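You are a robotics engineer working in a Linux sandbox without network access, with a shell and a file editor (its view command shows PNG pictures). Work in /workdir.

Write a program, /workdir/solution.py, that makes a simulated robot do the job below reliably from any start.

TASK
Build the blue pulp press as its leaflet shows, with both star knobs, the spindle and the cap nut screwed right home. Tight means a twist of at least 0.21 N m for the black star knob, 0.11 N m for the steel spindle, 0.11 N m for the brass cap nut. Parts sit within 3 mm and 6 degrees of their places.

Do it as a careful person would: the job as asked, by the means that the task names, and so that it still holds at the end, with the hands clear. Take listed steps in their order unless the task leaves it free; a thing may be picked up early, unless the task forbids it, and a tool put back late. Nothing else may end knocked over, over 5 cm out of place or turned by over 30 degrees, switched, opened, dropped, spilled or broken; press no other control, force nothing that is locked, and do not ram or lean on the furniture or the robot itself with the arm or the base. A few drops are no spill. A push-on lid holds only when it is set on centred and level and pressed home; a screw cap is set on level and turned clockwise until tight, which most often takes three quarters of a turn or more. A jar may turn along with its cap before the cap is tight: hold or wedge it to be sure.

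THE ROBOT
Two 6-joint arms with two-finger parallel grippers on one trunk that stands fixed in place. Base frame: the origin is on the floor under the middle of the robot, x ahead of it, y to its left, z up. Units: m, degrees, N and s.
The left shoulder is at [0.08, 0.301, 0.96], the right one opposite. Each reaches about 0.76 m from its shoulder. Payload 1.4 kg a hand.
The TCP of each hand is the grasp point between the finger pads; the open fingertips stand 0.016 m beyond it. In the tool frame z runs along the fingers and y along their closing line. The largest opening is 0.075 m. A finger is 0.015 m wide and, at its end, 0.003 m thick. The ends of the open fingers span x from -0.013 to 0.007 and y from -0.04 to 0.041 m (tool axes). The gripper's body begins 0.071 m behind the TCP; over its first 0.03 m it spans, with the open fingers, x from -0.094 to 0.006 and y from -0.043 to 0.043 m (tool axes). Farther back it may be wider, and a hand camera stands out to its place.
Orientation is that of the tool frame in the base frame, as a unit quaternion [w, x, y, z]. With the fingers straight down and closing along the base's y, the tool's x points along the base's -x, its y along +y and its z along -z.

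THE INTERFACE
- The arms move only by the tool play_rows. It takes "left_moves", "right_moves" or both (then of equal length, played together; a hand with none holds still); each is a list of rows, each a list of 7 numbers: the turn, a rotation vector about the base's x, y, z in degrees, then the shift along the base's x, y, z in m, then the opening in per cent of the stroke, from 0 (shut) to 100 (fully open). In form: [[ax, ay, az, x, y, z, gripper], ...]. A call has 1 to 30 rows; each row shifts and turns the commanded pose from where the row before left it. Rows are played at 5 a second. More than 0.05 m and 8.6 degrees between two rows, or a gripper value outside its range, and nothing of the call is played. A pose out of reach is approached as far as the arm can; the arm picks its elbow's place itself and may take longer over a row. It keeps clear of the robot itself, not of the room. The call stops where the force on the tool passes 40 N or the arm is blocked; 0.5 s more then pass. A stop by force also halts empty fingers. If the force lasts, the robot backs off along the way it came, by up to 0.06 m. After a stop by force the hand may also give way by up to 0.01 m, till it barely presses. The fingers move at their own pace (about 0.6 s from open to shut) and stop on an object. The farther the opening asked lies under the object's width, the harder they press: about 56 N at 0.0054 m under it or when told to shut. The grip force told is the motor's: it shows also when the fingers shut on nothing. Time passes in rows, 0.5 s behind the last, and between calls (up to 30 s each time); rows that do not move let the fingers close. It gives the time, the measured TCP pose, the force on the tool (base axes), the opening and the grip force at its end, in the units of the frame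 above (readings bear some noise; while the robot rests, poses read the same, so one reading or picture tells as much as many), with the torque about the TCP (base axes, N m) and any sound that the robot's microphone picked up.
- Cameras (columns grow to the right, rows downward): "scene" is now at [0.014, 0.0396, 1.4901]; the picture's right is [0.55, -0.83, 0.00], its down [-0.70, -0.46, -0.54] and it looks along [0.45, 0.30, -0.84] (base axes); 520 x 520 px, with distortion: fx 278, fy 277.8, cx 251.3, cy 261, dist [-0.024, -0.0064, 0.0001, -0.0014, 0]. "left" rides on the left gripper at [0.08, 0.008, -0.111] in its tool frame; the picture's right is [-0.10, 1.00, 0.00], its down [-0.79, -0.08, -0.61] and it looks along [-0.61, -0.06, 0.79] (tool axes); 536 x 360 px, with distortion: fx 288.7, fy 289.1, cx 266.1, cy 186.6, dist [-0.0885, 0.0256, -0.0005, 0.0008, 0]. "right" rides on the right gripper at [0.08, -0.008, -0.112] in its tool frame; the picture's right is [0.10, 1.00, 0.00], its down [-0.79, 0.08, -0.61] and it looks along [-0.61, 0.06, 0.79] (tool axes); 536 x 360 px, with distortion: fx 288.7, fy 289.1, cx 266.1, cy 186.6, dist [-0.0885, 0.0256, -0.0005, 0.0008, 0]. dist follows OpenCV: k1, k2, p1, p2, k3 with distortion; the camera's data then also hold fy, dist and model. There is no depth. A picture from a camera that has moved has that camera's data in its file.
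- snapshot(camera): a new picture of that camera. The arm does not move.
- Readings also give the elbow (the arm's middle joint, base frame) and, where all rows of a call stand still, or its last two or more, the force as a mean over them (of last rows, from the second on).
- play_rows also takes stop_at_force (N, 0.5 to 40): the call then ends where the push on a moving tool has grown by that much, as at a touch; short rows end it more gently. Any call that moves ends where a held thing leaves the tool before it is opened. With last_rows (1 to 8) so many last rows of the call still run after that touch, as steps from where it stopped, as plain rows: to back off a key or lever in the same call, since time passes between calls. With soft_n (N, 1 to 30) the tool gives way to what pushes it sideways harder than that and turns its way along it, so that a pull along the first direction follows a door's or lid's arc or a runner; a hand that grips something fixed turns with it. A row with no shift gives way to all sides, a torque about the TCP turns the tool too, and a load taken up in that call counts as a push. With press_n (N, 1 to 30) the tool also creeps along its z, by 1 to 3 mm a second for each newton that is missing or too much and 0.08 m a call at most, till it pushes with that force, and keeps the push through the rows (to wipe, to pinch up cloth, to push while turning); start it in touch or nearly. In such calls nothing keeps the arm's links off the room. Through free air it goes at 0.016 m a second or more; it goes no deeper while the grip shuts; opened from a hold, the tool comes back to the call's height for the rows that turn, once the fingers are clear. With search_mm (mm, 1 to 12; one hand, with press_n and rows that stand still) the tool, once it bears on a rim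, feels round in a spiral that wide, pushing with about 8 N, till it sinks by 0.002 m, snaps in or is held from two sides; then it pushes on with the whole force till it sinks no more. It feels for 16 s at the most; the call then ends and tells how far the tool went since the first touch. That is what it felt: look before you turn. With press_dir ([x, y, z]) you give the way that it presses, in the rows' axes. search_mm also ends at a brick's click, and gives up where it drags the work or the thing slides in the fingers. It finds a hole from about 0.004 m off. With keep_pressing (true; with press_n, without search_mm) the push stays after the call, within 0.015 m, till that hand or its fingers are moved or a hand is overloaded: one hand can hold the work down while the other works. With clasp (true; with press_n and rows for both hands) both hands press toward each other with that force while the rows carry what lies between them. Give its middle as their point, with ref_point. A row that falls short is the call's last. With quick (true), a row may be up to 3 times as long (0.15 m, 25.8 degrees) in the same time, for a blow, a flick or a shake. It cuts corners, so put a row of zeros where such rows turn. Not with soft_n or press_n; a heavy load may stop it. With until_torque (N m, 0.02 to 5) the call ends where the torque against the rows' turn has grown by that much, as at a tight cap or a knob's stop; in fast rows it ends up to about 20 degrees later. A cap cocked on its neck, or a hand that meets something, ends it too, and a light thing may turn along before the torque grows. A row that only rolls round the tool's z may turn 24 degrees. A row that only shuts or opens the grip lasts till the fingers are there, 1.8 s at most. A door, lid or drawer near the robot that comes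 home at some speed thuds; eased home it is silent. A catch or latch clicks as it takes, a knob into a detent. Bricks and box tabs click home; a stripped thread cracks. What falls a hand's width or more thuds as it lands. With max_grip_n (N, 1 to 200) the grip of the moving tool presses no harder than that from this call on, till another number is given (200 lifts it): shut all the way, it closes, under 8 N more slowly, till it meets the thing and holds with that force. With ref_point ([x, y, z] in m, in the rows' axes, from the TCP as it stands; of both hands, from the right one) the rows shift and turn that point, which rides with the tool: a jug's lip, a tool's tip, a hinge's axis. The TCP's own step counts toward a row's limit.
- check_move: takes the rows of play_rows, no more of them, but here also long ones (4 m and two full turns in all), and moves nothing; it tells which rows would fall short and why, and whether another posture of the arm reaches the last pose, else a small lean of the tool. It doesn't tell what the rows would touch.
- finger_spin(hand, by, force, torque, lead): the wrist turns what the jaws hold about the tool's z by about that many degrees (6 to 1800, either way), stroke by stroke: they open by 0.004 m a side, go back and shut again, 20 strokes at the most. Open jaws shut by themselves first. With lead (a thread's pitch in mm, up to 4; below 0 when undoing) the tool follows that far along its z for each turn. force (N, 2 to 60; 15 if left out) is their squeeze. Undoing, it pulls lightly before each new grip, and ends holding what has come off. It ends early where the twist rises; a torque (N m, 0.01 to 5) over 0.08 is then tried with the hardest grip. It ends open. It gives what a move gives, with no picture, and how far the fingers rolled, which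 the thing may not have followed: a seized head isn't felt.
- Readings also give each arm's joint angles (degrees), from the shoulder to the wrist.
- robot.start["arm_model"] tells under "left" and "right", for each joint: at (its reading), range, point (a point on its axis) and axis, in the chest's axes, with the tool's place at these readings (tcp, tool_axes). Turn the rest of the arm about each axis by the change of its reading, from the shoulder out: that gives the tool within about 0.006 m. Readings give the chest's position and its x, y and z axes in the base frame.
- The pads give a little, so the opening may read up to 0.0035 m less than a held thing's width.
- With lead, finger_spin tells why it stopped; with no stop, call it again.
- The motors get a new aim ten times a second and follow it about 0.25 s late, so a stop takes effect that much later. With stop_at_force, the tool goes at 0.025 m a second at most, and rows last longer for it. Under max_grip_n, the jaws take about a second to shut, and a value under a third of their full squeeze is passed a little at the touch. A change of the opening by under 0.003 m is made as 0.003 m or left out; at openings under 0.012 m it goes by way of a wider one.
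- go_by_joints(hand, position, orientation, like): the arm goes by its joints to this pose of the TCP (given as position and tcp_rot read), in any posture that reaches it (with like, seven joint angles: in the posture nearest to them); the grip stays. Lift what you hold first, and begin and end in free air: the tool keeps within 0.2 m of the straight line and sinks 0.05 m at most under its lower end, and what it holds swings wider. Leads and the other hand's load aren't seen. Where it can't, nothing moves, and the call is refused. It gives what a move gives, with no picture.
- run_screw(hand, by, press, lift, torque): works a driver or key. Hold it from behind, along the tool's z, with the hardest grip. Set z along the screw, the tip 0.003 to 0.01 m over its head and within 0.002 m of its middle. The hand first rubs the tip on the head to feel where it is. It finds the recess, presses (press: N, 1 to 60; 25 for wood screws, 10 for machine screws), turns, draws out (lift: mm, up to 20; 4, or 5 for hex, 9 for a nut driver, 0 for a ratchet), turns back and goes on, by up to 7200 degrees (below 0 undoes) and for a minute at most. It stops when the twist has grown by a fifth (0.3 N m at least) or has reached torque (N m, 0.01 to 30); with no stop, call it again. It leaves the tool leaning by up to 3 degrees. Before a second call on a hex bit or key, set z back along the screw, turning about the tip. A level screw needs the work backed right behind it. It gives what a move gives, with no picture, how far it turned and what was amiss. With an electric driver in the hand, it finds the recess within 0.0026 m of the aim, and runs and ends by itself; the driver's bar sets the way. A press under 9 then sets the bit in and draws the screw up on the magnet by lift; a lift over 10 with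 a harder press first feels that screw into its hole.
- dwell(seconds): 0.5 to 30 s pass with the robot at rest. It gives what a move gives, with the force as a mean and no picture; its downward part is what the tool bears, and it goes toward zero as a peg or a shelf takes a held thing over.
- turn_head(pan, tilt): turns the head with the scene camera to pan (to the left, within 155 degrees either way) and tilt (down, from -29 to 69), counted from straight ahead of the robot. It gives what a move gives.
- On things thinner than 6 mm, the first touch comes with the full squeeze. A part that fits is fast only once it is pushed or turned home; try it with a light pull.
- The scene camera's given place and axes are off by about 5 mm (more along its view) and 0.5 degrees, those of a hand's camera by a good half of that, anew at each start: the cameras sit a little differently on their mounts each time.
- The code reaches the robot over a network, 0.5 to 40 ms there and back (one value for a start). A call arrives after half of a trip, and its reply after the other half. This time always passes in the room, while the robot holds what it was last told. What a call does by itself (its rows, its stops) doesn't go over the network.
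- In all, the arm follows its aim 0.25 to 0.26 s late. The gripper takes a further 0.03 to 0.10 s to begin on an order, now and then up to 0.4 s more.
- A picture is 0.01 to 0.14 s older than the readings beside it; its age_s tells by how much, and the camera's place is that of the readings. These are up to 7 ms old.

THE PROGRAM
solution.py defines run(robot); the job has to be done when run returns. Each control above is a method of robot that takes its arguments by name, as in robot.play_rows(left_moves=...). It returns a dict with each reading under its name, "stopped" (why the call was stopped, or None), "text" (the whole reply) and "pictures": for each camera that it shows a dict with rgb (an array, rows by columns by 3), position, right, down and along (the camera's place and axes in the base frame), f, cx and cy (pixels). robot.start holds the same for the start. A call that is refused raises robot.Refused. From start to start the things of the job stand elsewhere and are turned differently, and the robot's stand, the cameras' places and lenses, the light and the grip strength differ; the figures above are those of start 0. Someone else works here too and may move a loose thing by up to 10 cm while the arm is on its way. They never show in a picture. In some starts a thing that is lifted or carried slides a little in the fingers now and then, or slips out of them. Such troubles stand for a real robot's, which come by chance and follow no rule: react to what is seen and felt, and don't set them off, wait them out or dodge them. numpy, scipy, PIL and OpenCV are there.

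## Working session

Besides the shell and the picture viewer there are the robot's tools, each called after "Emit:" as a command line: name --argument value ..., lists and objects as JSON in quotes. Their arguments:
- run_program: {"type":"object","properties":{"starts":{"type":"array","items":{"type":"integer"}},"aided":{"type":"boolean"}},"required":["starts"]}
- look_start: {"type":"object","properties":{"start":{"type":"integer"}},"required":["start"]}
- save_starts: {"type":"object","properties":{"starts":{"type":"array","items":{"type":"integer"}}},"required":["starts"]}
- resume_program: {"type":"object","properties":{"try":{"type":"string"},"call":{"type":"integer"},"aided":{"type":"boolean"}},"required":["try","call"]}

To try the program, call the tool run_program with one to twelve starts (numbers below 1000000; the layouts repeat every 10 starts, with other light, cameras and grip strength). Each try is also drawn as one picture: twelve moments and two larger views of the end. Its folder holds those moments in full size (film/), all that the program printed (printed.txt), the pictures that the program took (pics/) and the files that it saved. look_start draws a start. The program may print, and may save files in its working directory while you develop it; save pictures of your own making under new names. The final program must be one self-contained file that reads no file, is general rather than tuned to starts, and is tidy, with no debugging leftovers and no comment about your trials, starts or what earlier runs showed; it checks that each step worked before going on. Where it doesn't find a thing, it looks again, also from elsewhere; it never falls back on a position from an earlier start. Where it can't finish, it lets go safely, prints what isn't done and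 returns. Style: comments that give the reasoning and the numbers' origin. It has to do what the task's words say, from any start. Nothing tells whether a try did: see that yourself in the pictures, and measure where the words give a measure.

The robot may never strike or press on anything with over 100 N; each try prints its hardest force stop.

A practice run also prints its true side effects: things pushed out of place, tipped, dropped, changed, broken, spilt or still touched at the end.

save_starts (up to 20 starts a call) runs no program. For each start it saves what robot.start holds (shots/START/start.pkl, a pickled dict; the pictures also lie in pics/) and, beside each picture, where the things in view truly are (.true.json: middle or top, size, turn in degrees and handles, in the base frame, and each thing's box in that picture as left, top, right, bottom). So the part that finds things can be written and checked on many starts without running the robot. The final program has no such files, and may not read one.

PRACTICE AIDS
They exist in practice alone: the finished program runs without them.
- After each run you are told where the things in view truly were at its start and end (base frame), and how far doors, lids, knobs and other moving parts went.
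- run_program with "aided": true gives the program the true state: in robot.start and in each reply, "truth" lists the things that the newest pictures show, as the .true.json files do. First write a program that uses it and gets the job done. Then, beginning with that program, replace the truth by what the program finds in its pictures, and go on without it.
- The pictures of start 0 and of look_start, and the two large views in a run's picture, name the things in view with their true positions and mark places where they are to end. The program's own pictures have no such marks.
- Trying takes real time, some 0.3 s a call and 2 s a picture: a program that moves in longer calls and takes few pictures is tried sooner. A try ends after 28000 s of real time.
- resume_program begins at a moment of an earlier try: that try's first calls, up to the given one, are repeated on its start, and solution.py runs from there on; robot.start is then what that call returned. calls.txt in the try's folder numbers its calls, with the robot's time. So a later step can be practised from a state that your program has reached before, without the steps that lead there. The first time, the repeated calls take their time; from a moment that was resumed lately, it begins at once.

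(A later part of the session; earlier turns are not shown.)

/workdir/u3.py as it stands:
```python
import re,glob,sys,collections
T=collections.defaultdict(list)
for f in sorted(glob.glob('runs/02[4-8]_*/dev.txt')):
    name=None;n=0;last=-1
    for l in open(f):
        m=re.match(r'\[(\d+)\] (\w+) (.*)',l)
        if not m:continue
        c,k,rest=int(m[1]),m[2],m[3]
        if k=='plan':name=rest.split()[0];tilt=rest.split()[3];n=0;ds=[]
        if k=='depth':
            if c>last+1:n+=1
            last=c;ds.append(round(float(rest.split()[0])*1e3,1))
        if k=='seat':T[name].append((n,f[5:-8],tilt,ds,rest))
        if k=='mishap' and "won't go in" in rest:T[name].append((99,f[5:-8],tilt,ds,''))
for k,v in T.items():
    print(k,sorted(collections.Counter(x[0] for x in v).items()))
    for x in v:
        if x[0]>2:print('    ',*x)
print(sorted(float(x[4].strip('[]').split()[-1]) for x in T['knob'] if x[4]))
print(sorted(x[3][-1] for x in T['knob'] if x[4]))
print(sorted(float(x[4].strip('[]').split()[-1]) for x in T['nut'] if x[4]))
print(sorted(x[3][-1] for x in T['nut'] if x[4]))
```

```bash
cd /workdir && sed -n '/checkpoint wheel/,$p' runs/029_start140/dev.txt | cut -c1-210 | grep -v " step \| stroke " | head -90; sed -n '/checkpoint wheel/,$p' runs/029_start146/dev.txt | cut -c1-250 | sed -n '10,50p'; sed -n '/^\[1372\]/,/^\[1406\]/p' runs/029_start146/dev.txt | cut -c1-150
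```

```text
== checkpoint wheel 1173 t 2114.4 wall 4292 cpu 188 MB 450
[1173] plan nut 0.85 0 35 45.00 0.0000 True
[1181] eye #131 0.61 1.00
[1183] eye #132 0.62 1.00
   trim [[-1.9,-1.0,-5.0 -2.1,-0.9,-4.9 0.5,-0.5,2.9]] rot [ 0.1 -0.3 -0. ]
   trim [[0.9,-0.5,-1.5 0.4,-0.3,-1.9 0.7,-0.3,-1.6 -0.8,-0.2,-0.4]] rot [ 0.4 -0.1 -0.5]
[1192] grip [-0.3  0.1  0.5  0.7  0.2  0.8] 0.0241
[1194] hold #133 0.77 0.74 0.67 [ 0.  -1.7 -0.  -0.3 -0.1 -0. ] inhand [ 1.  -0.1  7.9] 33.30
[1198] hold #134 0.75 0.81 0.72 [ 0.  -1.3  0.  -1.3 -0.1  1.9] inhand [ 0.  -0.1  9.6] 32.00
[1203] sight #135 0.69 0.74 inhand [1.7 0.1 7.1] 31.70
   trim [[0.5,0.5,0.5 0.5,0.5,0.7 0.2,-0.2,0.3]] rot [-0.6  0.3  0.9]
[1209] sight #136 0.70 0.66 inhand [1.5 0.2 7.4] 31.60
[1209] miss [-0.6  0.5  0.9 -1.  -0.5  0.1]
   trim [[-1.0,-0.5,0.1 -0.5,0.5,0.6 -0.5,0.5,0.6 -0.5,0.8,0.3 -0.2,1.2,0.5 0.2,-1.4,0.3 0.2,-1.4,0.2 0.3,-1.4,0.2 0.1,-0.7,0.3 0.0,0.6,0.5 -0.3,0.5,0.0 -0.3,0.6,0.3 -0.4,0.5,0.1]] rot [ 0.4  0.1 -0.9]
[1224] sight #137 0.70 0.64 inhand [1.6 0.1 7.2] 31.70
[1224] miss [ 0.3  0.  -1.   0.   0.9 -0.2]
   trim [[0.0,0.9,-0.2 0.3,0.9,-0.0 -0.1,0.4,-0.1]] rot [-0.   0.2 -0.4]
[1229] sight #138 0.69 0.71 inhand [1.6 0.2 7.1] 32.10
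[1229] miss [-0.3 -0.  -0.5 -0.1 -0.2 -0.5]
[1230] depth 0.0020 [-0.1 -0.6 45.   0.  -0.7 -8. ]
[1231] depth 0.0023 [-0.4 -0.1 45.1  0.1 -0.9 -7.7]
   trim [[0.0,-0.9,-3.3 -0.2,0.7,-3.5 -0.1,0.8,0.6 0.1,0.9,1.0 -0.1,0.8,0.4 0.3,-0.2,0.9]] rot [-0.1  0.2 -1. ]
[1240] sight #139 0.69 0.65 inhand [1.9 0.1 7.1] 29.70
[1240] miss [ 1.   2.2 -1.1  0.1  0.2  0.9]
[1241] depth 0.0023 [ 0.1  2.4 44.4 -0.2  0.1 -7.7]
[1242] depth 0.0022 [-0.2  0.4 45.2 -0.1 -0.5 -7.8]
[1244] hold #140 0.67 0.71 0.62 [ 0.  -2.  -0.  -1.5 -0.   2.2] inhand [0.8 0.1 9.1] 27.70
   trim [[-1.4,0.5,-1.7 -1.1,0.6,-1.1 -1.2,1.1,-0.1 -1.0,1.0,-0.2 -0.6,0.3,-0.2 0.2,1.2,0.8 0.4,-1.0,0.5 0.4,-0.8,0.5 0.3,-0.4,0.5 0.1,0.9,0.7 -0.2,0.8,0.1 -0.1,0.8,0.2 -0.2,0.8,-0.0]] rot [ 1.6  2.3 -2.3]
[1259] sight #141 0.70 0.67 inhand [1.9 0.1 7.3] 27.70
[1259] miss [ 1.6  2.4 -2.4  1.4 -0.4 -0.9]
   trim [[1.4,-0.4,-0.9 1.1,0.8,-0.8 0.6,0.5,-0.1 0.2,-0.2,-0.5 0.4,-0.1,-0.1 0.1,-0.1,1.0 0.1,-0.1,0.9 0.1,-0.1,0.8 0.3,-0.0,-0.4 0.1,-0.1,-0.4 0.2,-0.0,-0.3 0.1,-0.1,0.3 0.0,-0.1,0.3]] rot [ 1.   2.5 -0.8]
[1274] sight #142 0.71 0.67 inhand [2.1 0.1 7.1] 27.60
[1274] miss [ 0.9  2.7 -0.8  0.3  0.1  0.5]
[1275] depth -0.0008 [ -0.3   3.   44.7  -0.8   0.5 -10.8]
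[1280] sight #143 0.67 0.64 inhand [2.  0.  7.2] 27.30
   trim [[-0.8,0.1,-2.0 -0.4,0.6,-0.7 -0.5,0.2,-0.3 -0.2,0.4,-0.1 0.0,0.5,0.6 -0.4,0.3,0.1 -0.2,0.4,0.4 -0.3,0.4,0.4 0.3,-1.1,0.7 0.5,-1.0,0.9 0.4,-1.0,0.8 0.0,0.2,0.7 0.1,0.2,0.8]] rot [ 1.4  3.  -2.3]
[1295] sight #144 0.50 0.47 inhand [2.  0.  7.1] 27.20
[1295] miss [ 1.5  2.9 -2.3 -0.4  0.5  0.6]
   trim [[-0.4,0.5,0.6 -0.5,0.3,0.4 -0.2,0.3,0.3 0.0,0.0,0.6 -0.1,-0.0,0.5 -0.2,-0.1,0.4 -0.2,-0.3,0.4 0.4,0.3,1.2 0.1,0.3,0.6 0.1,0.2,0.3 0.3,0.2,1.0 0.0,0.0,0.9 0.0,0.1,0.7]] rot [ 1.7  2.8 -2.7]
[1310] sight #145 0.45 0.50 inhand [1.2 0.1 8.4] 25.40
[1310] miss [ 2.4  4.4 -2.7 -2.3  1.2  1.1]
   trim [[-2.3,1.2,1.1 -2.3,1.2,1.0 -1.7,1.0,-0.4 0.4,1.5,1.9 -0.0,0.6,1.3 0.3,-0.7,1.4 0.6,-0.6,1.7 0.2,-0.3,1.4 0.3,0.1,1.7 0.0,0.1,1.4 0.2,0.1,-1.4 -0.0,-0.0,-1.4 0.2,0.1,-1.1]] rot [ 2.1  4.9 -2.5]
[1325] sight #146 0.46 0.49 inhand [1.1 0.1 8.5] 25.30
[1325] miss [ 2.1  4.9 -2.5  0.2  0.1 -1.2]
[1326] depth -0.0002 [  0.1   5.4  43.    0.4   0.2 -10.2]
[1328] hold #147 0.65 0.62 0.51 [ 0.  -0.3 -0.   0.  -0.1 -0.1] inhand [1.2 0.  8.3] 25.00
   trim [[-0.6,0.9,-3.6 -0.4,1.4,-3.4 -0.5,0.8,-0.8 -0.4,0.8,1.9 -0.2,0.4,1.8 -0.2,0.3,1.6 0.2,-1.4,-0.3 0.2,-0.7,-0.2 0.2,-0.5,0.2 0.0,1.0,0.7 -0.4,0.7,0.0 -0.4,0.8,0.4 -0.3,0.8,0.4]] rot [ 2.7  4.8 -3.3]
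[1343] sight #148 0.46 0.49 inhand [1.3 0.1 8.2] 25.30
[1343] miss [ 2.7  4.9 -3.2 -0.3  0.7  0.7]
   trim [[-0.3,0.7,0.7 -0.6,0.6,0.3 -0.2,1.0,0.8 -0.5,0.8,0.3 0.0,-0.4,0.7 -0.1,-0.4,0.4 -0.0,-0.0,-0.1 0.2,0.1,0.4 0.1,-0.0,0.5 0.2,-0.0,0.8 0.1,0.1,0.8 -0.1,0.0,0.5 0.1,0.1,0.8]] rot [ 3.   4.8 -4.2]
[1358] sight #149 0.45 0.50 inhand [0.8 0.  9. ] 25.30
[1358] miss [ 3.1  5.1 -4.2 -0.7  0.5  1.2]
   trim [[-0.7,0.5,1.2 -0.7,0.9,0.9 -0.5,0.7,1.0 -0.3,1.0,1.6 -0.1,-0.5,1.0 0.3,0.1,1.2 0.4,0.2,1.5 -0.2,0.1,0.3 -0.1,0.1,0.4 -0.2,0.1,0.6 -0.1,0.1,0.6 -0.0,0.1,0.7 0.0,0.1,0.8]] rot [ 3.5  4.9 -5.2]
[1373] sight #150 0.46 0.55 inhand [ 0.4 -0.   9.7] 24.80
[1373] miss [ 3.5  5.  -5.2 -1.1  0.4  1. ]
[1374] depth 0.0002 [ 1.2  6.2 40.2 -0.2 -0.  -9.8]
   trim [[-0.0,0.8,-3.5 0.3,0.5,-3.1 0.5,0.5,0.1 -0.0,-0.2,1.4 0.1,0.1,1.9 0.1,0.1,1.8 -0.1,0.4,1.6 -0.1,0.4,1.6 -0.1,0.4,1.5 -0.1,0.4,1.5 -0.2,0.3,1.4 -0.3,0.2,1.3 0.3,-2.2,1.0]] rot [ 3.   5.2 -4.7]
[1390] sight #151 0.46 0.55 inhand [ 0.  -0.  10.3] 24.30
[1390] miss [ 3.2  5.6 -4.7 -0.4 -2.1  2. ]
   trim [[1.7,0.9,2.6 1.3,0.6,2.1 1.3,0.5,1.9 0.9,0.3,1.2 0.9,0.0,1.4 0.2,0.5,1.3 0.0,0.3,-0.3]] rot [-1.1  0.4  2.3]
[1400] sight #152 0.48 0.52 inhand [ 0.4 -0.   9.7] 24.60
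[1400] miss [-1.2  0.2  2.3 -0.   0.9 -0.8]
   trim [[-0.0,0.9,-0.8 -0.4,0.8,-1.2 0.1,0.2,-0.9]] rot [-1.1  0.1  2. ]
[1405] sight #153 0.49 0.49 inhand [0.4 0.  9.6] 24.70
[1405] miss [-1.2  0.   2.1  0.2  0.1 -0.2]
[1406] depth 0.0012 [-1.1 -0.5 47.6 -0.4 -0.9 -8.8]
[1407] depth 0.0017 [ 0.2  0.1 45.2 -1.  -0.2 -8.3]
[1409] hold #154 0.69 0.65 0.52 [ 0.   0.1 -0.   0.2 -0.  -0.3] inhand [ 0.7 -0.   9.3] 24.70
   trim [[-1.2,-1.2,-0.7 -0.8,-0.7,-1.0 -0.2,0.4,-1.0]] rot [ 0.9  0.  -2.4]
[1414] sight #155 0.50 0.47 inhand [1.3 0.  8.4] 25.20
[1414] miss [ 0.7 -0.4 -2.4  1.2 -0.4 -1.9]
   trim [[1.2,-0.4,-1.9 0.9,-1.0,-1.3 -0.0,-0.6,0.0 0.0,0.6,0.5 -0.2,0.5,0.2 -0.2,0.5,0.1 -0.2,0.5,0.1 -0.2,-0.1,-0.2]] rot [ 0.1 -0.4 -0.5]
[1424] sight #156 0.49 0.48 inhand [1.3 0.  8.3] 25.20
[1424] miss [ 0.1 -0.4 -0.5 -0.2 -0.1 -0.9]
[1425] depth 0.0001 [ 0.3 -0.4 45.   0.5  0.9 -9.9]
[1426] mishap the nut won't go in
[1432] hold #157 0.75 0.66 0.57 [ 0.  0. -0. -0.  0.  0.] inhand [1.3 0.1 8.3] 25.30
[1432] staging -1 0.49 0.86
[1432] plan nut 0.79 0 35 45.00 45.00 False
   trim [[2.9,1.1,1.7]] rot [ 0.2 -0.9 -0.2]
[1441] plan nut 0.80 0 30 45.00 0.0000 True
[1444] eye #158 0.59 1.00
[1446] eye #159 0.63 1.00
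   trim [[-2.5,-0.6,0.9 -2.7,-0.4,0.6 5.1,-0.1,8.2 3.3,-0.1,5.9 1.9,-0.3,1.3 1.3,-0.3,0.5]] rot [ 0.1 -1.  -0.2]
   trim [[-1.5,-0.3,-2.3 -1.8,-0.1,-2.8 -1.5,-0.1,-2.5 2.3,-0.1,1.4 -1.4,-0.3,-2.3 1.7,-0.2,0.7 1.7,-0.2,1.0]] rot [ 0.1 -0.4 -0.2]
[1461] grip [-0.1  0.4  0.2 -1.7  0.2 -0.5] 0.0244
[1463] hold #160 0.60 0.66 0.55 [ 0.  -2.8 -0.  -1.1 -0.1 -1.1] inhand [-2.2 -0.1  7. ] 26.90
[1468] hold #161 0.69 0.69 0.61 [ 0.  -0.7 -0.   0.  -0.1 -0.1] inhand [-2.1 -0.1  6.8] 26.20
[1473] sight #162 0.68 0.74 inhand [-1.   0.2  5.1] 26.80
   trim [[-0.8,0.5,-0.1 -0.7,1.1,0.0 -0.7,1.2,-0.6 0.0,-0.5,-0.1 0.3,-0.4,0.2]] rot [ 0.6 -0.2 -1.8]
[1153] sight #136 0.67 0.68 inhand [-3.5 -0.1 11.9] 47.60
   trim [[1.7,0.8,1.7 1.3,0.4,1.2 0.9,0.7,1.1 0.2,-0.1,-0.5]] rot [ 0.3  0.3 -0.5]
[1160] sight #137 0.65 0.70 inhand [-3.2 -0.1 11.9] 49.50
[1160] miss [ 1.6 -1.6 -0.4 -0.   0.8  0.7]
   trim [[-0.0,0.8,0.7 -1.3,-1.0,-6.2 -1.1,-1.0,-6.3 0.8,1.2,0.5 0.7,1.1,1.0 -0.1,0.2,-1.3]] rot [ 1.2 -1.7 -0.1]
[1168] sight #138 0.65 0.67 inhand [-3.5 -0.  12.3] 49.80
[1168] miss [ 1.1 -1.5 -0.2 -0.1 -0.2 -1.9]
[1169] depth -0.0003 [  1.6  -1.4  22.5   0.5   0.5 -10.3]
   trim [[0.7,0.7,-2.7 0.3,0.0,-2.8 0.3,-0.0,-2.7 0.4,0.2,-1.6]] rot [ 1.3 -1.7 -0.2]
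[1176] sight #139 0.65 0.62 inhand [-3.2 -0.1 11.8] 49.70
[1176] miss [ 1.4 -1.8 -0.1  0.7  0.7 -2. ]
   trim [[0.7,0.7,-2.0 0.4,0.3,-3.1 0.6,0.5,-2.6 0.5,0.5,-1.6 0.3,0.2,-3.0 -0.8,-0.8,0.6 -0.7,-0.7,0.8 -0.7,-0.6,0.6 -0.5,-0.3,0.6 -0.1,0.1,1.5]] rot [ 1.7 -2.1 -0. ]
[1188] sight #140 0.65 0.68 inhand [-3.3 -0.1 11.9] 48.90
[1188] miss [ 1.5 -1.8 -0.1  0.5  0.5  6.1]
   trim [[0.5,0.9,1.1 -0.3,0.2,0.0]] rot [ 0.1 -0.4  0. ]
[1193] sight #141 0.65 0.68 inhand [-3.2  0.  11.9] 46.00
[1193] miss [-1.5  1.6  0.2 -0.4  0.3  1.6]
[1194] depth 0.0001 [-1.9  1.3 22.8  0.   0.5 -9.9]
[1196] hold #142 0.60 0.58 0.52 [-0.  -1.   0.  -0.3 -0.   0.1] inhand [-3.3  0.  11.8] 45.00
   trim [[0.6,0.9,-3.1 0.6,0.8,-3.2 0.6,0.9,-3.0 0.7,0.8,-2.4 0.4,0.5,-2.7 0.2,0.4,5.0 0.5,0.8,5.2 -0.2,-0.2,1.9 -0.1,-0.1,1.9 -0.2,-0.1,1.6 -0.4,-0.3,0.8 -0.3,-0.3,0.3 0.3,0.4,3.3]] rot [-2.2  2.3  0.4]
[1211] sight #143 0.62 0.64 inhand [-3.3 -0.  12. ] 44.30
[1211] miss [-2.3  2.2  0.7  0.3  0.3  1.8]
[1212] depth -0.0009 [ -3.    1.9  23.3  -0.6  -0.4 -10.9]
[1217] sight #144 0.65 0.71 inhand [-3.  -0.  11.5] 42.50
   trim [[1.9,-1.3,4.8 -1.4,-3.0,-19.2 1.5,1.3,-3.6 2.2,2.0,0.0 2.4,2.2,0.7 2.8,2.7,6.3 2.1,2.0,4.8 1.8,1.7,4.8 2.3,2.3,6.4 1.7,1.6,4.8 2.2,2.1,5.1 2.1,2.0,5.4 -4.0,-4.5,-6.7]] rot [-0.5  1.  -1. ]
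[1234] sight #145 0.67 0.26 inhand [-2.8  0.  11.9] 41.80
[1235] hold #146 0.27 0.40 0.28 [ 0.  -0.1 -0.  -2.1 -0.1 -1.2] inhand [-4.9 -0.1 10.6] 41.60
[1235] miss [-0.9  1.7 -1.1 -5.2 -5.1  0. ]
   trim [[-3.2,-3.3,2.1 -3.2,-3.4,0.5 -3.1,-3.3,0.4 -2.9,-3.1,0.3 -2.6,-3.1,0.2 -1.0,-1.4,0.8 -1.2,-1.2,0.5 -1.3,-1.4,-1.0 -0.3,-0.3,0.9]] rot [-0.5  0.6 -0.2]
[1247] sight #147 0.67 0.41 inhand [-4.9 -0.1 10.5] 41.70
[1247] miss [-0.5  0.6 -0.1  0.3  0.2  1.8]
[1248] depth 0.0039 [-0.9  0.6 22.6  7.2  7.4 -6.1]
   trim [[7.2,7.4,0.0 1.0,1.0,-6.7 0.1,-0.1,-7.6 0.3,0.1,-4.2 -0.5,-0.6,-5.0]] rot [-2.6  2.7 -0.2]
[1254] seat [ -3.2   2.1  22.5  -0.7  -0.9 -11.8]
[1258] sight #148 0.68 0.62
[1258] set nut [-0.48 -0.3   0.06] 1.25 -22.49 0.62
   truth before [([0.51, 0.13, 0.964], -175.0, 0)]
[1258] strokes nut 0.61 0 50 90.00 127.50
[1264] eye #149 0.53 1.00
   true [([0.51, 0.13, 0.964], -172.0, 0)]
[1266] eye #150 0.57 0.98
[1372] eye #156 0.57 0.98
   true [([0.51, 0.13, 0.958], -175.0, 0)]
[1372] high [  -0.    -0.  -151.9    0.    -0.     0.2]
[1374] step 4.00 3.77 0.32
[1375] step 7.33 6.90 0.24
[1376] step 11.33 11.12 0.17
[1377] step 15.33 15.18 0.15
[1378] step 19.33 19.22 0.14
[1379] step 23.33 22.62 0.29
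[1380] step 27.33 26.05 0.50
[1380] stroke True True 26.05 0.50 0.0241 0.0002
[1385] eye #157 0.61 0.98
   true [([0.51, 0.13, 0.958], -175.0, 0)]
[1385] high [  -0.    -0.  -177.9   -0.    -0.     0.3]
[1387] step 4.00 3.91 0.36
[1388] step 6.44 5.92 0.32
[1389] step 9.78 9.41 0.25
[1390] step 13.78 13.39 0.21
[1391] step 17.78 17.82 0.10
[1392] step 21.78 21.12 0.19
[1393] step 25.78 24.93 0.44
[1393] stroke True True 24.93 0.44 0.0239 0.0003
[1398] eye #158 0.64 0.98
   true [([0.51, 0.13, 0.958], -175.0, 0)]
[1398] high [  0.    0.  157.2  -0.   -0.    0.3]
[1400] step 4.00 3.58 0.35
[1401] step 6.67 5.98 0.29
[1402] step 10.67 10.30 0.24
[1403] step 14.67 14.24 0.15
[1404] step 18.67 18.68 0.15
[1405] step 22.67 22.07 0.30
[1406] step 26.44 25.19 0.47
```

```bash
cd /workdir && sed -i 's/02\[4-8\]/029/' u3.py && python3 u3.py; for s in 140 141 142 143 144 145 147 148 149; do echo "#### $s"; grep -v "^   trim" runs/029_start$s/dev.txt | awk '/checkpoint wheel/&&s==141{exit}1' s=$s | grep -B3 -A3 " mishap " | cut -c1-200; done | head -170
```

```text
cup [(1, 10)]
dish [(1, 10)]
disc [(1, 10)]
basket [(1, 10)]
ram [(1, 10)]
pillar [(1, 20)]
yoke [(1, 10)]
knob [(1, 17), (2, 1), (4, 2)]
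     4 029_start144 45 [0.5, 1.3, 1.2, 0.0, 5.0] [ -0.3   0.6 -58.9  -0.1   0.1 -10.3]
     4 029_start146 45 [-0.3, 0.7, 1.1, 1.3, 8.5] [  0.3  -2.  -19.4   0.7  -0.7  -6.4]
spindle [(1, 10)]
wheel [(1, 10)]
nut [(1, 6), (2, 1), (3, 2), (4, 1), (99, 4)]
     99 029_start140 35 [2.0, 2.3, 2.3, 2.2, -0.8, -0.2, 0.2, 1.2, 1.7, 0.1] 
     99 029_start141 45 [-7.5, -6.8, -4.5, -4.4, -2.8, -3.1, -6.6] 
     99 029_start141 25 [-0.6, -1.1, 0.6, -2.8, -5.4, -4.9, -5.3] 
     99 029_start141 25 [-7.4, -2.1, -3.2, -3.5, -2.3, -2.5, -1.4] 
     3 029_start141 45 [0.7, -0.5, 4.2] [ -11.4   -6.3 -139.4   -9.7   -4.4   -9.4]
     3 029_start144 45 [-0.9, -1.3, 4.3] [  -1.4   -2.4 -127.3   -0.9   -0.7   -5.8]
     4 029_start146 50 [-0.3, 0.1, -0.9, 3.9] [ -3.2   2.1  22.5  -0.7  -0.9 -11.8]
[-10.3, -8.9, -8.6, -8.5, -8.2, -8.1, -8.0, -7.9, -7.6, -7.6, -7.6, -7.4, -7.3, -7.3, -7.2, -7.2, -7.2, -7.0, -6.6, -6.4]
[4.1, 5.0, 5.1, 5.2, 5.3, 5.5, 5.8, 5.8, 6.4, 6.4, 6.7, 6.7, 7.0, 7.3, 7.4, 7.9, 8.0, 8.5, 9.0, 9.1]
[-11.8, -9.4, -7.6, -7.3, -7.2, -6.8, -6.6, -6.0, -5.9, -5.8]
[2.9, 3.1, 3.1, 3.3, 3.3, 3.9, 4.1, 4.2, 4.3, 4.4]
#### 140
[207] eye #25 0.74 1.00
[211] grip [-0.1  0.1 -0.1 -0.3 -0.4  1.7] 0.0669
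   ! play_rows stopped in row 8 (left hand): the held thing left the tool; the commanded pose is now the measured one [] None [([0.04, -0.06, 0.0], [-0.1, 0.3, -3.5])]
[213] mishap the left arm stopped in row 8 (left hand): the held thing left the tool; the commanded pose is now the measured one
[222] spot basket 0 0.86 0 0.0965 0 0.12 0 0.0467 90 0.26 90 0.0430 90 0.0964 90 0.20
[222] again #26 True
   truth [([0.395, 0.515, 0.77], -129.0, 0)] believed [0.395, 0.521, 0.766]
--
[1424] sight #156 0.49 0.48 inhand [1.3 0.  8.3] 25.20
[1424] miss [ 0.1 -0.4 -0.5 -0.2 -0.1 -0.9]
[1425] depth 0.0001 [ 0.3 -0.4 45.   0.5  0.9 -9.9]
[1426] mishap the nut won't go in
[1432] hold #157 0.75 0.66 0.57 [ 0.  0. -0. -0.  0.  0.] inhand [1.3 0.1 8.3] 25.30
[1432] staging -1 0.49 0.86
[1432] plan nut 0.79 0 35 45.00 45.00 False
#### 141
== checkpoint pillar 433 t 701.3 wall 1068 cpu 110 MB 446
[433] plan yoke 0.89 1 30 172.50 172.50 True
[439] eye #58 0.0286 0.77
[439] mishap the yoke is not where it was
[446] spot yoke 0 0.83 0 0.32 0 0.14 0 0.0123
[446] again #59 True
   truth [([0.357, -0.116, 0.751], 102.0, 0)] believed [0.355, -0.116, 0.747]
--
[451] eye #61 0.78 0.85
[458] grip [-0.  -0.3  1.  -0.2  0.2  0.4] 0.0347
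   ! play_rows stopped in row 7 (right hand): the held thing left the tool; the commanded pose is now the measured one [] None [([0.02, -0.08, 0.0], [1.5, -0.1, -2.5])]
[460] mishap the right arm stopped in row 7 (right hand): the held thing left the tool; the commanded pose is now the measured one
[469] spot yoke 0 0.82 0 0.20 0 0.12 0 0.0699
[469] again #62 True
   truth [([0.346, -0.118, 0.751], 102.0, 0)] believed [0.344, -0.119, 0.747]
#### 142
== checkpoint cup 192 t 417.8 wall 692 cpu 137 MB 444
[192] plan dish 0.63 0 40 67.50 67.50 True
[199] eye #17 0.14 0.95
[199] mishap the dish is not where it was
[207] spot dish 0 0.74 0 0.0987 0 0.21 0 0.13
[207] again #18 True
   truth [([0.409, 0.226, 0.751], -176.0, 0)] believed [0.409, 0.231, 0.748]
--
[1007] lying #116 5.98 1.00 [  0.   -0.   -5.   -0.2 -11.2   0. ]
   true [([0.737, -0.107, 0.754], 165.0, 90)]
[1020] grip [-1.7 -0.7  0.  -0.7  0.   1.9] 0.0044
[1020] mishap the fingers missed the spindle
[1032] glints 15.50 14.00 15.50 15.40 11.60 1.00 12.30 -2.20 0.0000 -5.40 -4.10
[1044] spindle #117 23.46
[1044] again #118 True
#### 143
== checkpoint pillar 381 t 650.2 wall 980 cpu 106 MB 454
[381] plan yoke 0.82 1 35 345.00 165.00 True
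[387] eye #53 0.0756 0.75
[387] mishap the yoke is not where it was
[398] spot yoke 0 0.81 0 0.28 0 0.34 0 0.0271
[398] again #54 True
   truth [([0.372, -0.321, 0.751], -87.0, 0)] believed [0.379, -0.316, 0.743]
#### 144
[386] eye #48 0.69 0.95
[399] grip [ 0.4  0.2 -0.3 -0.7 -0.7 -1.6] 0.0187
[401] hold #49 0.34 0.29 0.34 [ 0.2 -8.9 -0.1  0.9 -0.4 14.1] inhand [ 8.  -0.2 16.1] 25.70
[401] mishap no clear way for the right arm
[403] hold #50 0.49 0.51 0.55 [-0.   9.  -0.  11.7  0.   1.7] inhand [11.6 -0.2 22.6] 34.70
[403] staging -1 0.53 0.96
[403] plan pillar 0.80 1 35 45.00 45.00 False
--
[1273] eye #146 0.51 1.00
[1283] grip [ 0.4  0.  -0.3  1.3  0.2  1.6] 0.0248
   ! play_rows stopped in row 7 (right hand): the held thing left the tool; the commanded pose is now the measured one [] None [([0.04, -0.03, 0.0], [0.6, -0.5, -2.8])]
[1285] mishap the right arm stopped in row 7 (right hand): the held thing left the tool; the commanded pose is now the measured one
[1294] spot nut 0 0.57 0 0.21 0 0.21 0 0.52 90 0.39 90 0.41 90 0.31 90 0.24
[1294] again #147 True
   truth [([0.651, -0.304, 0.75], -13.0, 0)] believed [0.664, -0.308, 0.743]
#### 145
== checkpoint yoke 485 t 773.4 wall 1181 cpu 119 MB 445
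[485] plan knob 0.89 1 45 30.00 150.00 True
[492] eye #63 0.0782 1.00
[492] mishap the knob is not where it was
[498] spot knob 0 0.67 0 0.32 0 0.19 0 0.26 90 0.45 90 0.33 90 0.26 90 0.0560 0 0.60 0 0.13 0 0.31 0 0.30 43 0.23 43 0.23 43 0.39 43 0.26
[498] again #64 True
   truth [([0.532, -0.238, 0.75], 2.0, 0), ([0.53, -0.29, 0.75], 30.0, 0)] believed [0.536, -0.245, 0.744]
--
[920] lying #103 13.89 1.00 [ 0.   0.  -1.  -1.3 -0.5  0. ]
   true [([0.63, -0.213, 0.755], -85.0, 90)]
[930] grip [-0.2  0.4 -0.1 -0.2 -0.1 -0.4] 0.0000
[930] mishap the fingers missed the spindle
[938] glints 24.30 17.30 24.30 0.0000 24.90 9.70 -1.00 -5.80 25.30 -6.60
[947] spindle #104 33.15
[947] again #105 True
#### 147
#### 148
[761] eye #92 0.66 1.00
[768] grip [ 1.  -0.7 -8.6  0.3 -0.7  1.2] 0.0320
   ! play_rows stopped in row 8 (right hand): the held thing left the tool; the commanded pose is now the measured one [] None [([-0.03, -0.09, -0.03], [0.5, 0.2, -3.0])]
[770] mishap the right arm stopped in row 8 (right hand): the held thing left the tool; the commanded pose is now the measured one
[782] spot knob 0 0.24 0 0.35 0 0.16 0 0.19 90 0.17 90 0.21 90 0.11 90 0.15 0 0.40 0 0.27 0 0.0992 0 0.0248 43 0.34 43 0.14 137 0.24 43 0.20
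[782] again #93 False
[782] spot knob 0 0.24 0 0.35 0 0.16 0 0.19 90 0.17 90 0.21 90 0.11 90 0.15 0 0.40 0 0.27 0 0.0992 0 0.0248 43 0.34 43 0.14 137 0.24 43 0.20
--
[1239] hold #145 0.73 0.76 0.61 [ 0.  -3.7  0.  -1.1 -0.1  0. ] inhand [-0.7 -0.1  8.3] 36.40
[1243] hold #146 0.71 0.66 0.60 [-0.  -1.   0.  -0.2 -0.1  0.1] inhand [-0.7 -0.2  8.3] 35.30
[1247] sight #147 0.34 0.76 inhand [-1.4 -0.1  9.4] 35.60
[1247] mishap the press is not where it was
[1252] hold #148 0.75 0.70 0.54 [-0.  -0.9  0.  -0.  -0.  -0.2] inhand [-1.3 -0.1  9. ] 34.80
[1252] staging -1 0.45 0.79
[1252] plan nut 0.72 1 40 82.50 82.50 False
#### 149
[1023] grip [ 0.  -0.1 -0.2 -0.4 -0.2  2.3] 0.0155
[1025] hold #110 0.52 0.51 0.35 [ 0.2 -0.3 -0.1 -0.8 -0.6 -0. ] inhand [-0.7  1.4 26.5] -160.70
   ! play_rows stopped in row 13 (left hand): the held thing left the tool; the commanded pose is now the measured one [] None [([0.0, 0.0, 0.04], [1.0, 0.5, 0.7])]
[1027] mishap the left arm stopped in row 13 (left hand): the held thing left the tool; the commanded pose is now the measured one
[1036] glints 20.00 20.00 16.40 12.90 -4.70 5.00 -6.20 19.80 -1.90 -10.40 -3.20
[1045] spindle #111 36.70
[1045] again #112 True
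--
   truth before [([0.481, 0.312, 0.964], -66.0, 0)]
[1341] strokes nut 0.61 0 45 120.00 135.00
[1346] eye #153 0.24 1.00
[1346] mishap the nut is not where it was
[1352] at seat #154 0.58 0.28 0.29 0.62 [ 0.   0.6 22.8  0.1  0.2  7.2]
   truth before [([0.481, 0.312, 0.964], -66.0, 0)]
[1352] strokes nut 0.60 0 55 120.00 135.00
```

```bash
cd /workdir && ls && wc -l src/* && cat src/85_screwing.py
```

```text
F.pkl
G.pkl
a1.py
a2.py
a3.py
a4.py
a5.py
a6.py
a7.py
a8.py
a9.py
b1.py
b2.py
b3.py
b4.py
b5.py
build.py
c1.py
c2.py
c3.py
c4.py
c5.py
c6.py
cams.pkl
cams2.pkl
cl.py
d1.py
d2.py
d3.py
d4.py
d5.py
d6.py
d7.py
d8.py
d9.py
dev
ds
dsu.py
e.py
e1.py
e2.py
e3.py
e4.py
e5.py
e6.py
e7.py
e8.py
e9.py
ed.py
exp
fs1.py
h1.py
hm.py
k1.py
k2.py
k3.py
kin.py
lay.py
lay2.py
lay3.py
lays.pkl
lint.py
m1.py
m2.py
m3.py
m4.py
m5.py
m6.py
m7.py
m8.py
m9.py
mk_lay.py
mock.py
off.py
old
p1.py
p2.py
p3.py
pics
plot.py
q1.py
q2.py
q3.py
q4.py
q5.py
q6.py
q7.py
q8.py
q9.py
r1.py
resume.txt
rk.py
rk10.py
rk11.py
rk2.py
rk3.py
rk4.py
rk5.py
rk6.py
rk7.py
rk8.py
rk9.py
runs
s1.py
s2.py
s3.py
s4.py
s5.py
s6.py
s7.py
s8.py
sh.py
sh2.py
sheet.py
shots
sl.py
solution.py
sp.pkl
sp2.pkl
sp9.py
spd.py
src
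start0
tab.py
tab2.py
tb1.py
tb2.py
tb3.py
tb4.py
u1.py
u2.py
u3.py
u4.py
util.py
v.py
v2.py
v3.py
v4.py
v5.py
w1.py
w2.py
   345 src/10_shapes.py
    89 src/20_parts.py
   149 src/30_kinematics.py
   175 src/40_vision.py
   238 src/45_search.py
   240 src/50_arm.py
   190 src/60_room.py
   414 src/70_survey.py
   324 src/75_planning.py
   394 src/80_handling.py
    87 src/85_screwing.py
   178 src/90_run.py
  2823 total


# ------------------------------------------------------------------------------ screwing
# The tilted hand swings round the part's axis, lets go, swings back and grips again.

LIGHT_GRIP, FIRM_GRIP = 15, 45      # N; the first slips at about 0.2 N m, and so strips no thread
DOWNWARD = np.array([0, 0, 0, 0, 0, -2.0])      # N, to let a thread catch
WRIST_FRICTION = 0.2    # N m: the most that the twist reads while a part turns freely
WIND_UP = 0.045         # N m for each degree that the aim runs ahead of a part that is stuck


class Screwing(Handling):

    def screw(self, thing, seat):
        """Runs a part down in quick, light strokes. Within the pictures' error of its seat,
        or where it stops sinking, it is turned step by step with a firm grip till it's tight."""
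        part = PARTS[thing.name]
        pitch, limit = part.pitch * MM, WRIST_FRICTION + 2 * part.tight
        arm, grasp, spins = self.plan_strokes(thing, seat)
        self.surround(arm, thing, grasp, spins[0] - spin_of(thing, seat.T), 0.014)

        def path(spins, pitch=0):
            axis = pose(seat.T[:3, :3], thing.T[:3, 3])
            return arm.joints(axis @ shift(z=pitch * (spins - spins[0]) / 360) @ grasp.tool(spins))

        def spin():
            middle = spins.mean()
            off = inverse(seat.T) @ arm.hand.T @ inverse(grasp.tool(middle))
            return middle + bearing(off[:3, 0])

        bias, turned, unseen, seen = np.zeros(6), 0, 0, height(thing, seat)
        stalled = resisted = False
        while True:
            if turned > 360 * (part.thread / part.pitch + 4):
                raise Mishap(f"the {thing.name} turns and turns")
            to_go = 360 * (height(thing, seat) - 0.4 * MM) / pitch
            firm = stalled or to_go < 30
            arm.grip(0, FIRM_GRIP if firm else LIGHT_GRIP)
            if abs(arm.opening - part.width * MM) > 5 * MM:
                raise Mishap(f"the fingers missed the {thing.name}")
            start = aim = spin()
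            try:
                if not firm:
                    end = max(spins[-1], start - to_go)
                    arm.move(path(np.linspace(start, end, len(spins)), pitch),
                             1.2, False, 2, DOWNWARD)
                while firm and aim > spins[-1] and (arm.twist < limit or aim == start):
                    aim -= np.clip((limit + 0.05 - max(arm.twist, 0)) / WIND_UP,
                                   2, 4 if resisted else 8)
                    arm.play(arm.aims_along(path(np.array([start, aim]), pitch)[1:], DOWNWARD), 2)
                    self.note("step", start - aim, start - spin(), arm.twist)
                # Tight is what a fresh grip turns no farther than the pads give.
                resisted = arm.twist > (limit if firm else WRIST_FRICTION)
                tight = firm and resisted and start - spin() < 20
            except Halted:
                resisted, tight = True, False       # the part has forced the fingers off it
            angle = start - spin()
            self.note("stroke", firm, resisted, angle, arm.twist, arm.opening, height(thing, seat))
            drop = min(pitch * angle / 360, max(height(thing, seat), 0))
            thing.T = thing.T @ shift(z=-drop) @ turn("z", -angle)
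            turned, unseen = turned + max(angle, 30), unseen + max(angle, 30)
            if firm or resisted:
                arm.relax()
            arm.grip(grasp.gape(0.014))
            if not tight:
                Q = path(np.linspace(spin(), spins[0], len(spins)))
                arm.move(Q + np.outer(np.linspace(0, 1, len(Q)), bias), 1.2, False, 1)
                bias += 0.5 * (Q[-1] - arm.q).clip(-1, 1)
            stalled = firm or resisted
            if resisted or unseen > 300:
                arm.play([], 2)
                thing.T = upright(thing, seat, height(thing, seat))
                self.eye_on(arm, thing, 1)
                self.note("high", gap(seat.T, thing.T))
                sunk, seen = seen - height(thing, seat), height(thing, seat)
                stalled = resisted or (seen < 2 * MM and sunk < 0.4 * pitch * unseen / 360)
                unseen = 0
            if tight:
                break
            ready = arm.pose(path(spins[:1])[0])
            if norm(gap(arm.hand.T, ready)[3:]) > CAUGHT:
                raise Mishap("the fingers have caught on the press")
            if np.abs(gap(arm.hand.T, ready) / FAIR).max() > 2.2:
                arm.rebase()
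                arm.trim(ready, FAIR * [1, 1, 2, 1.6, 1.6, 0.6], PINCH, 4)
        arm.rise(top(thing) - carried(arm.hand.T, PINCH)[2] + 0.035)
        self.check_seat([arm], thing, seat, 0)
```

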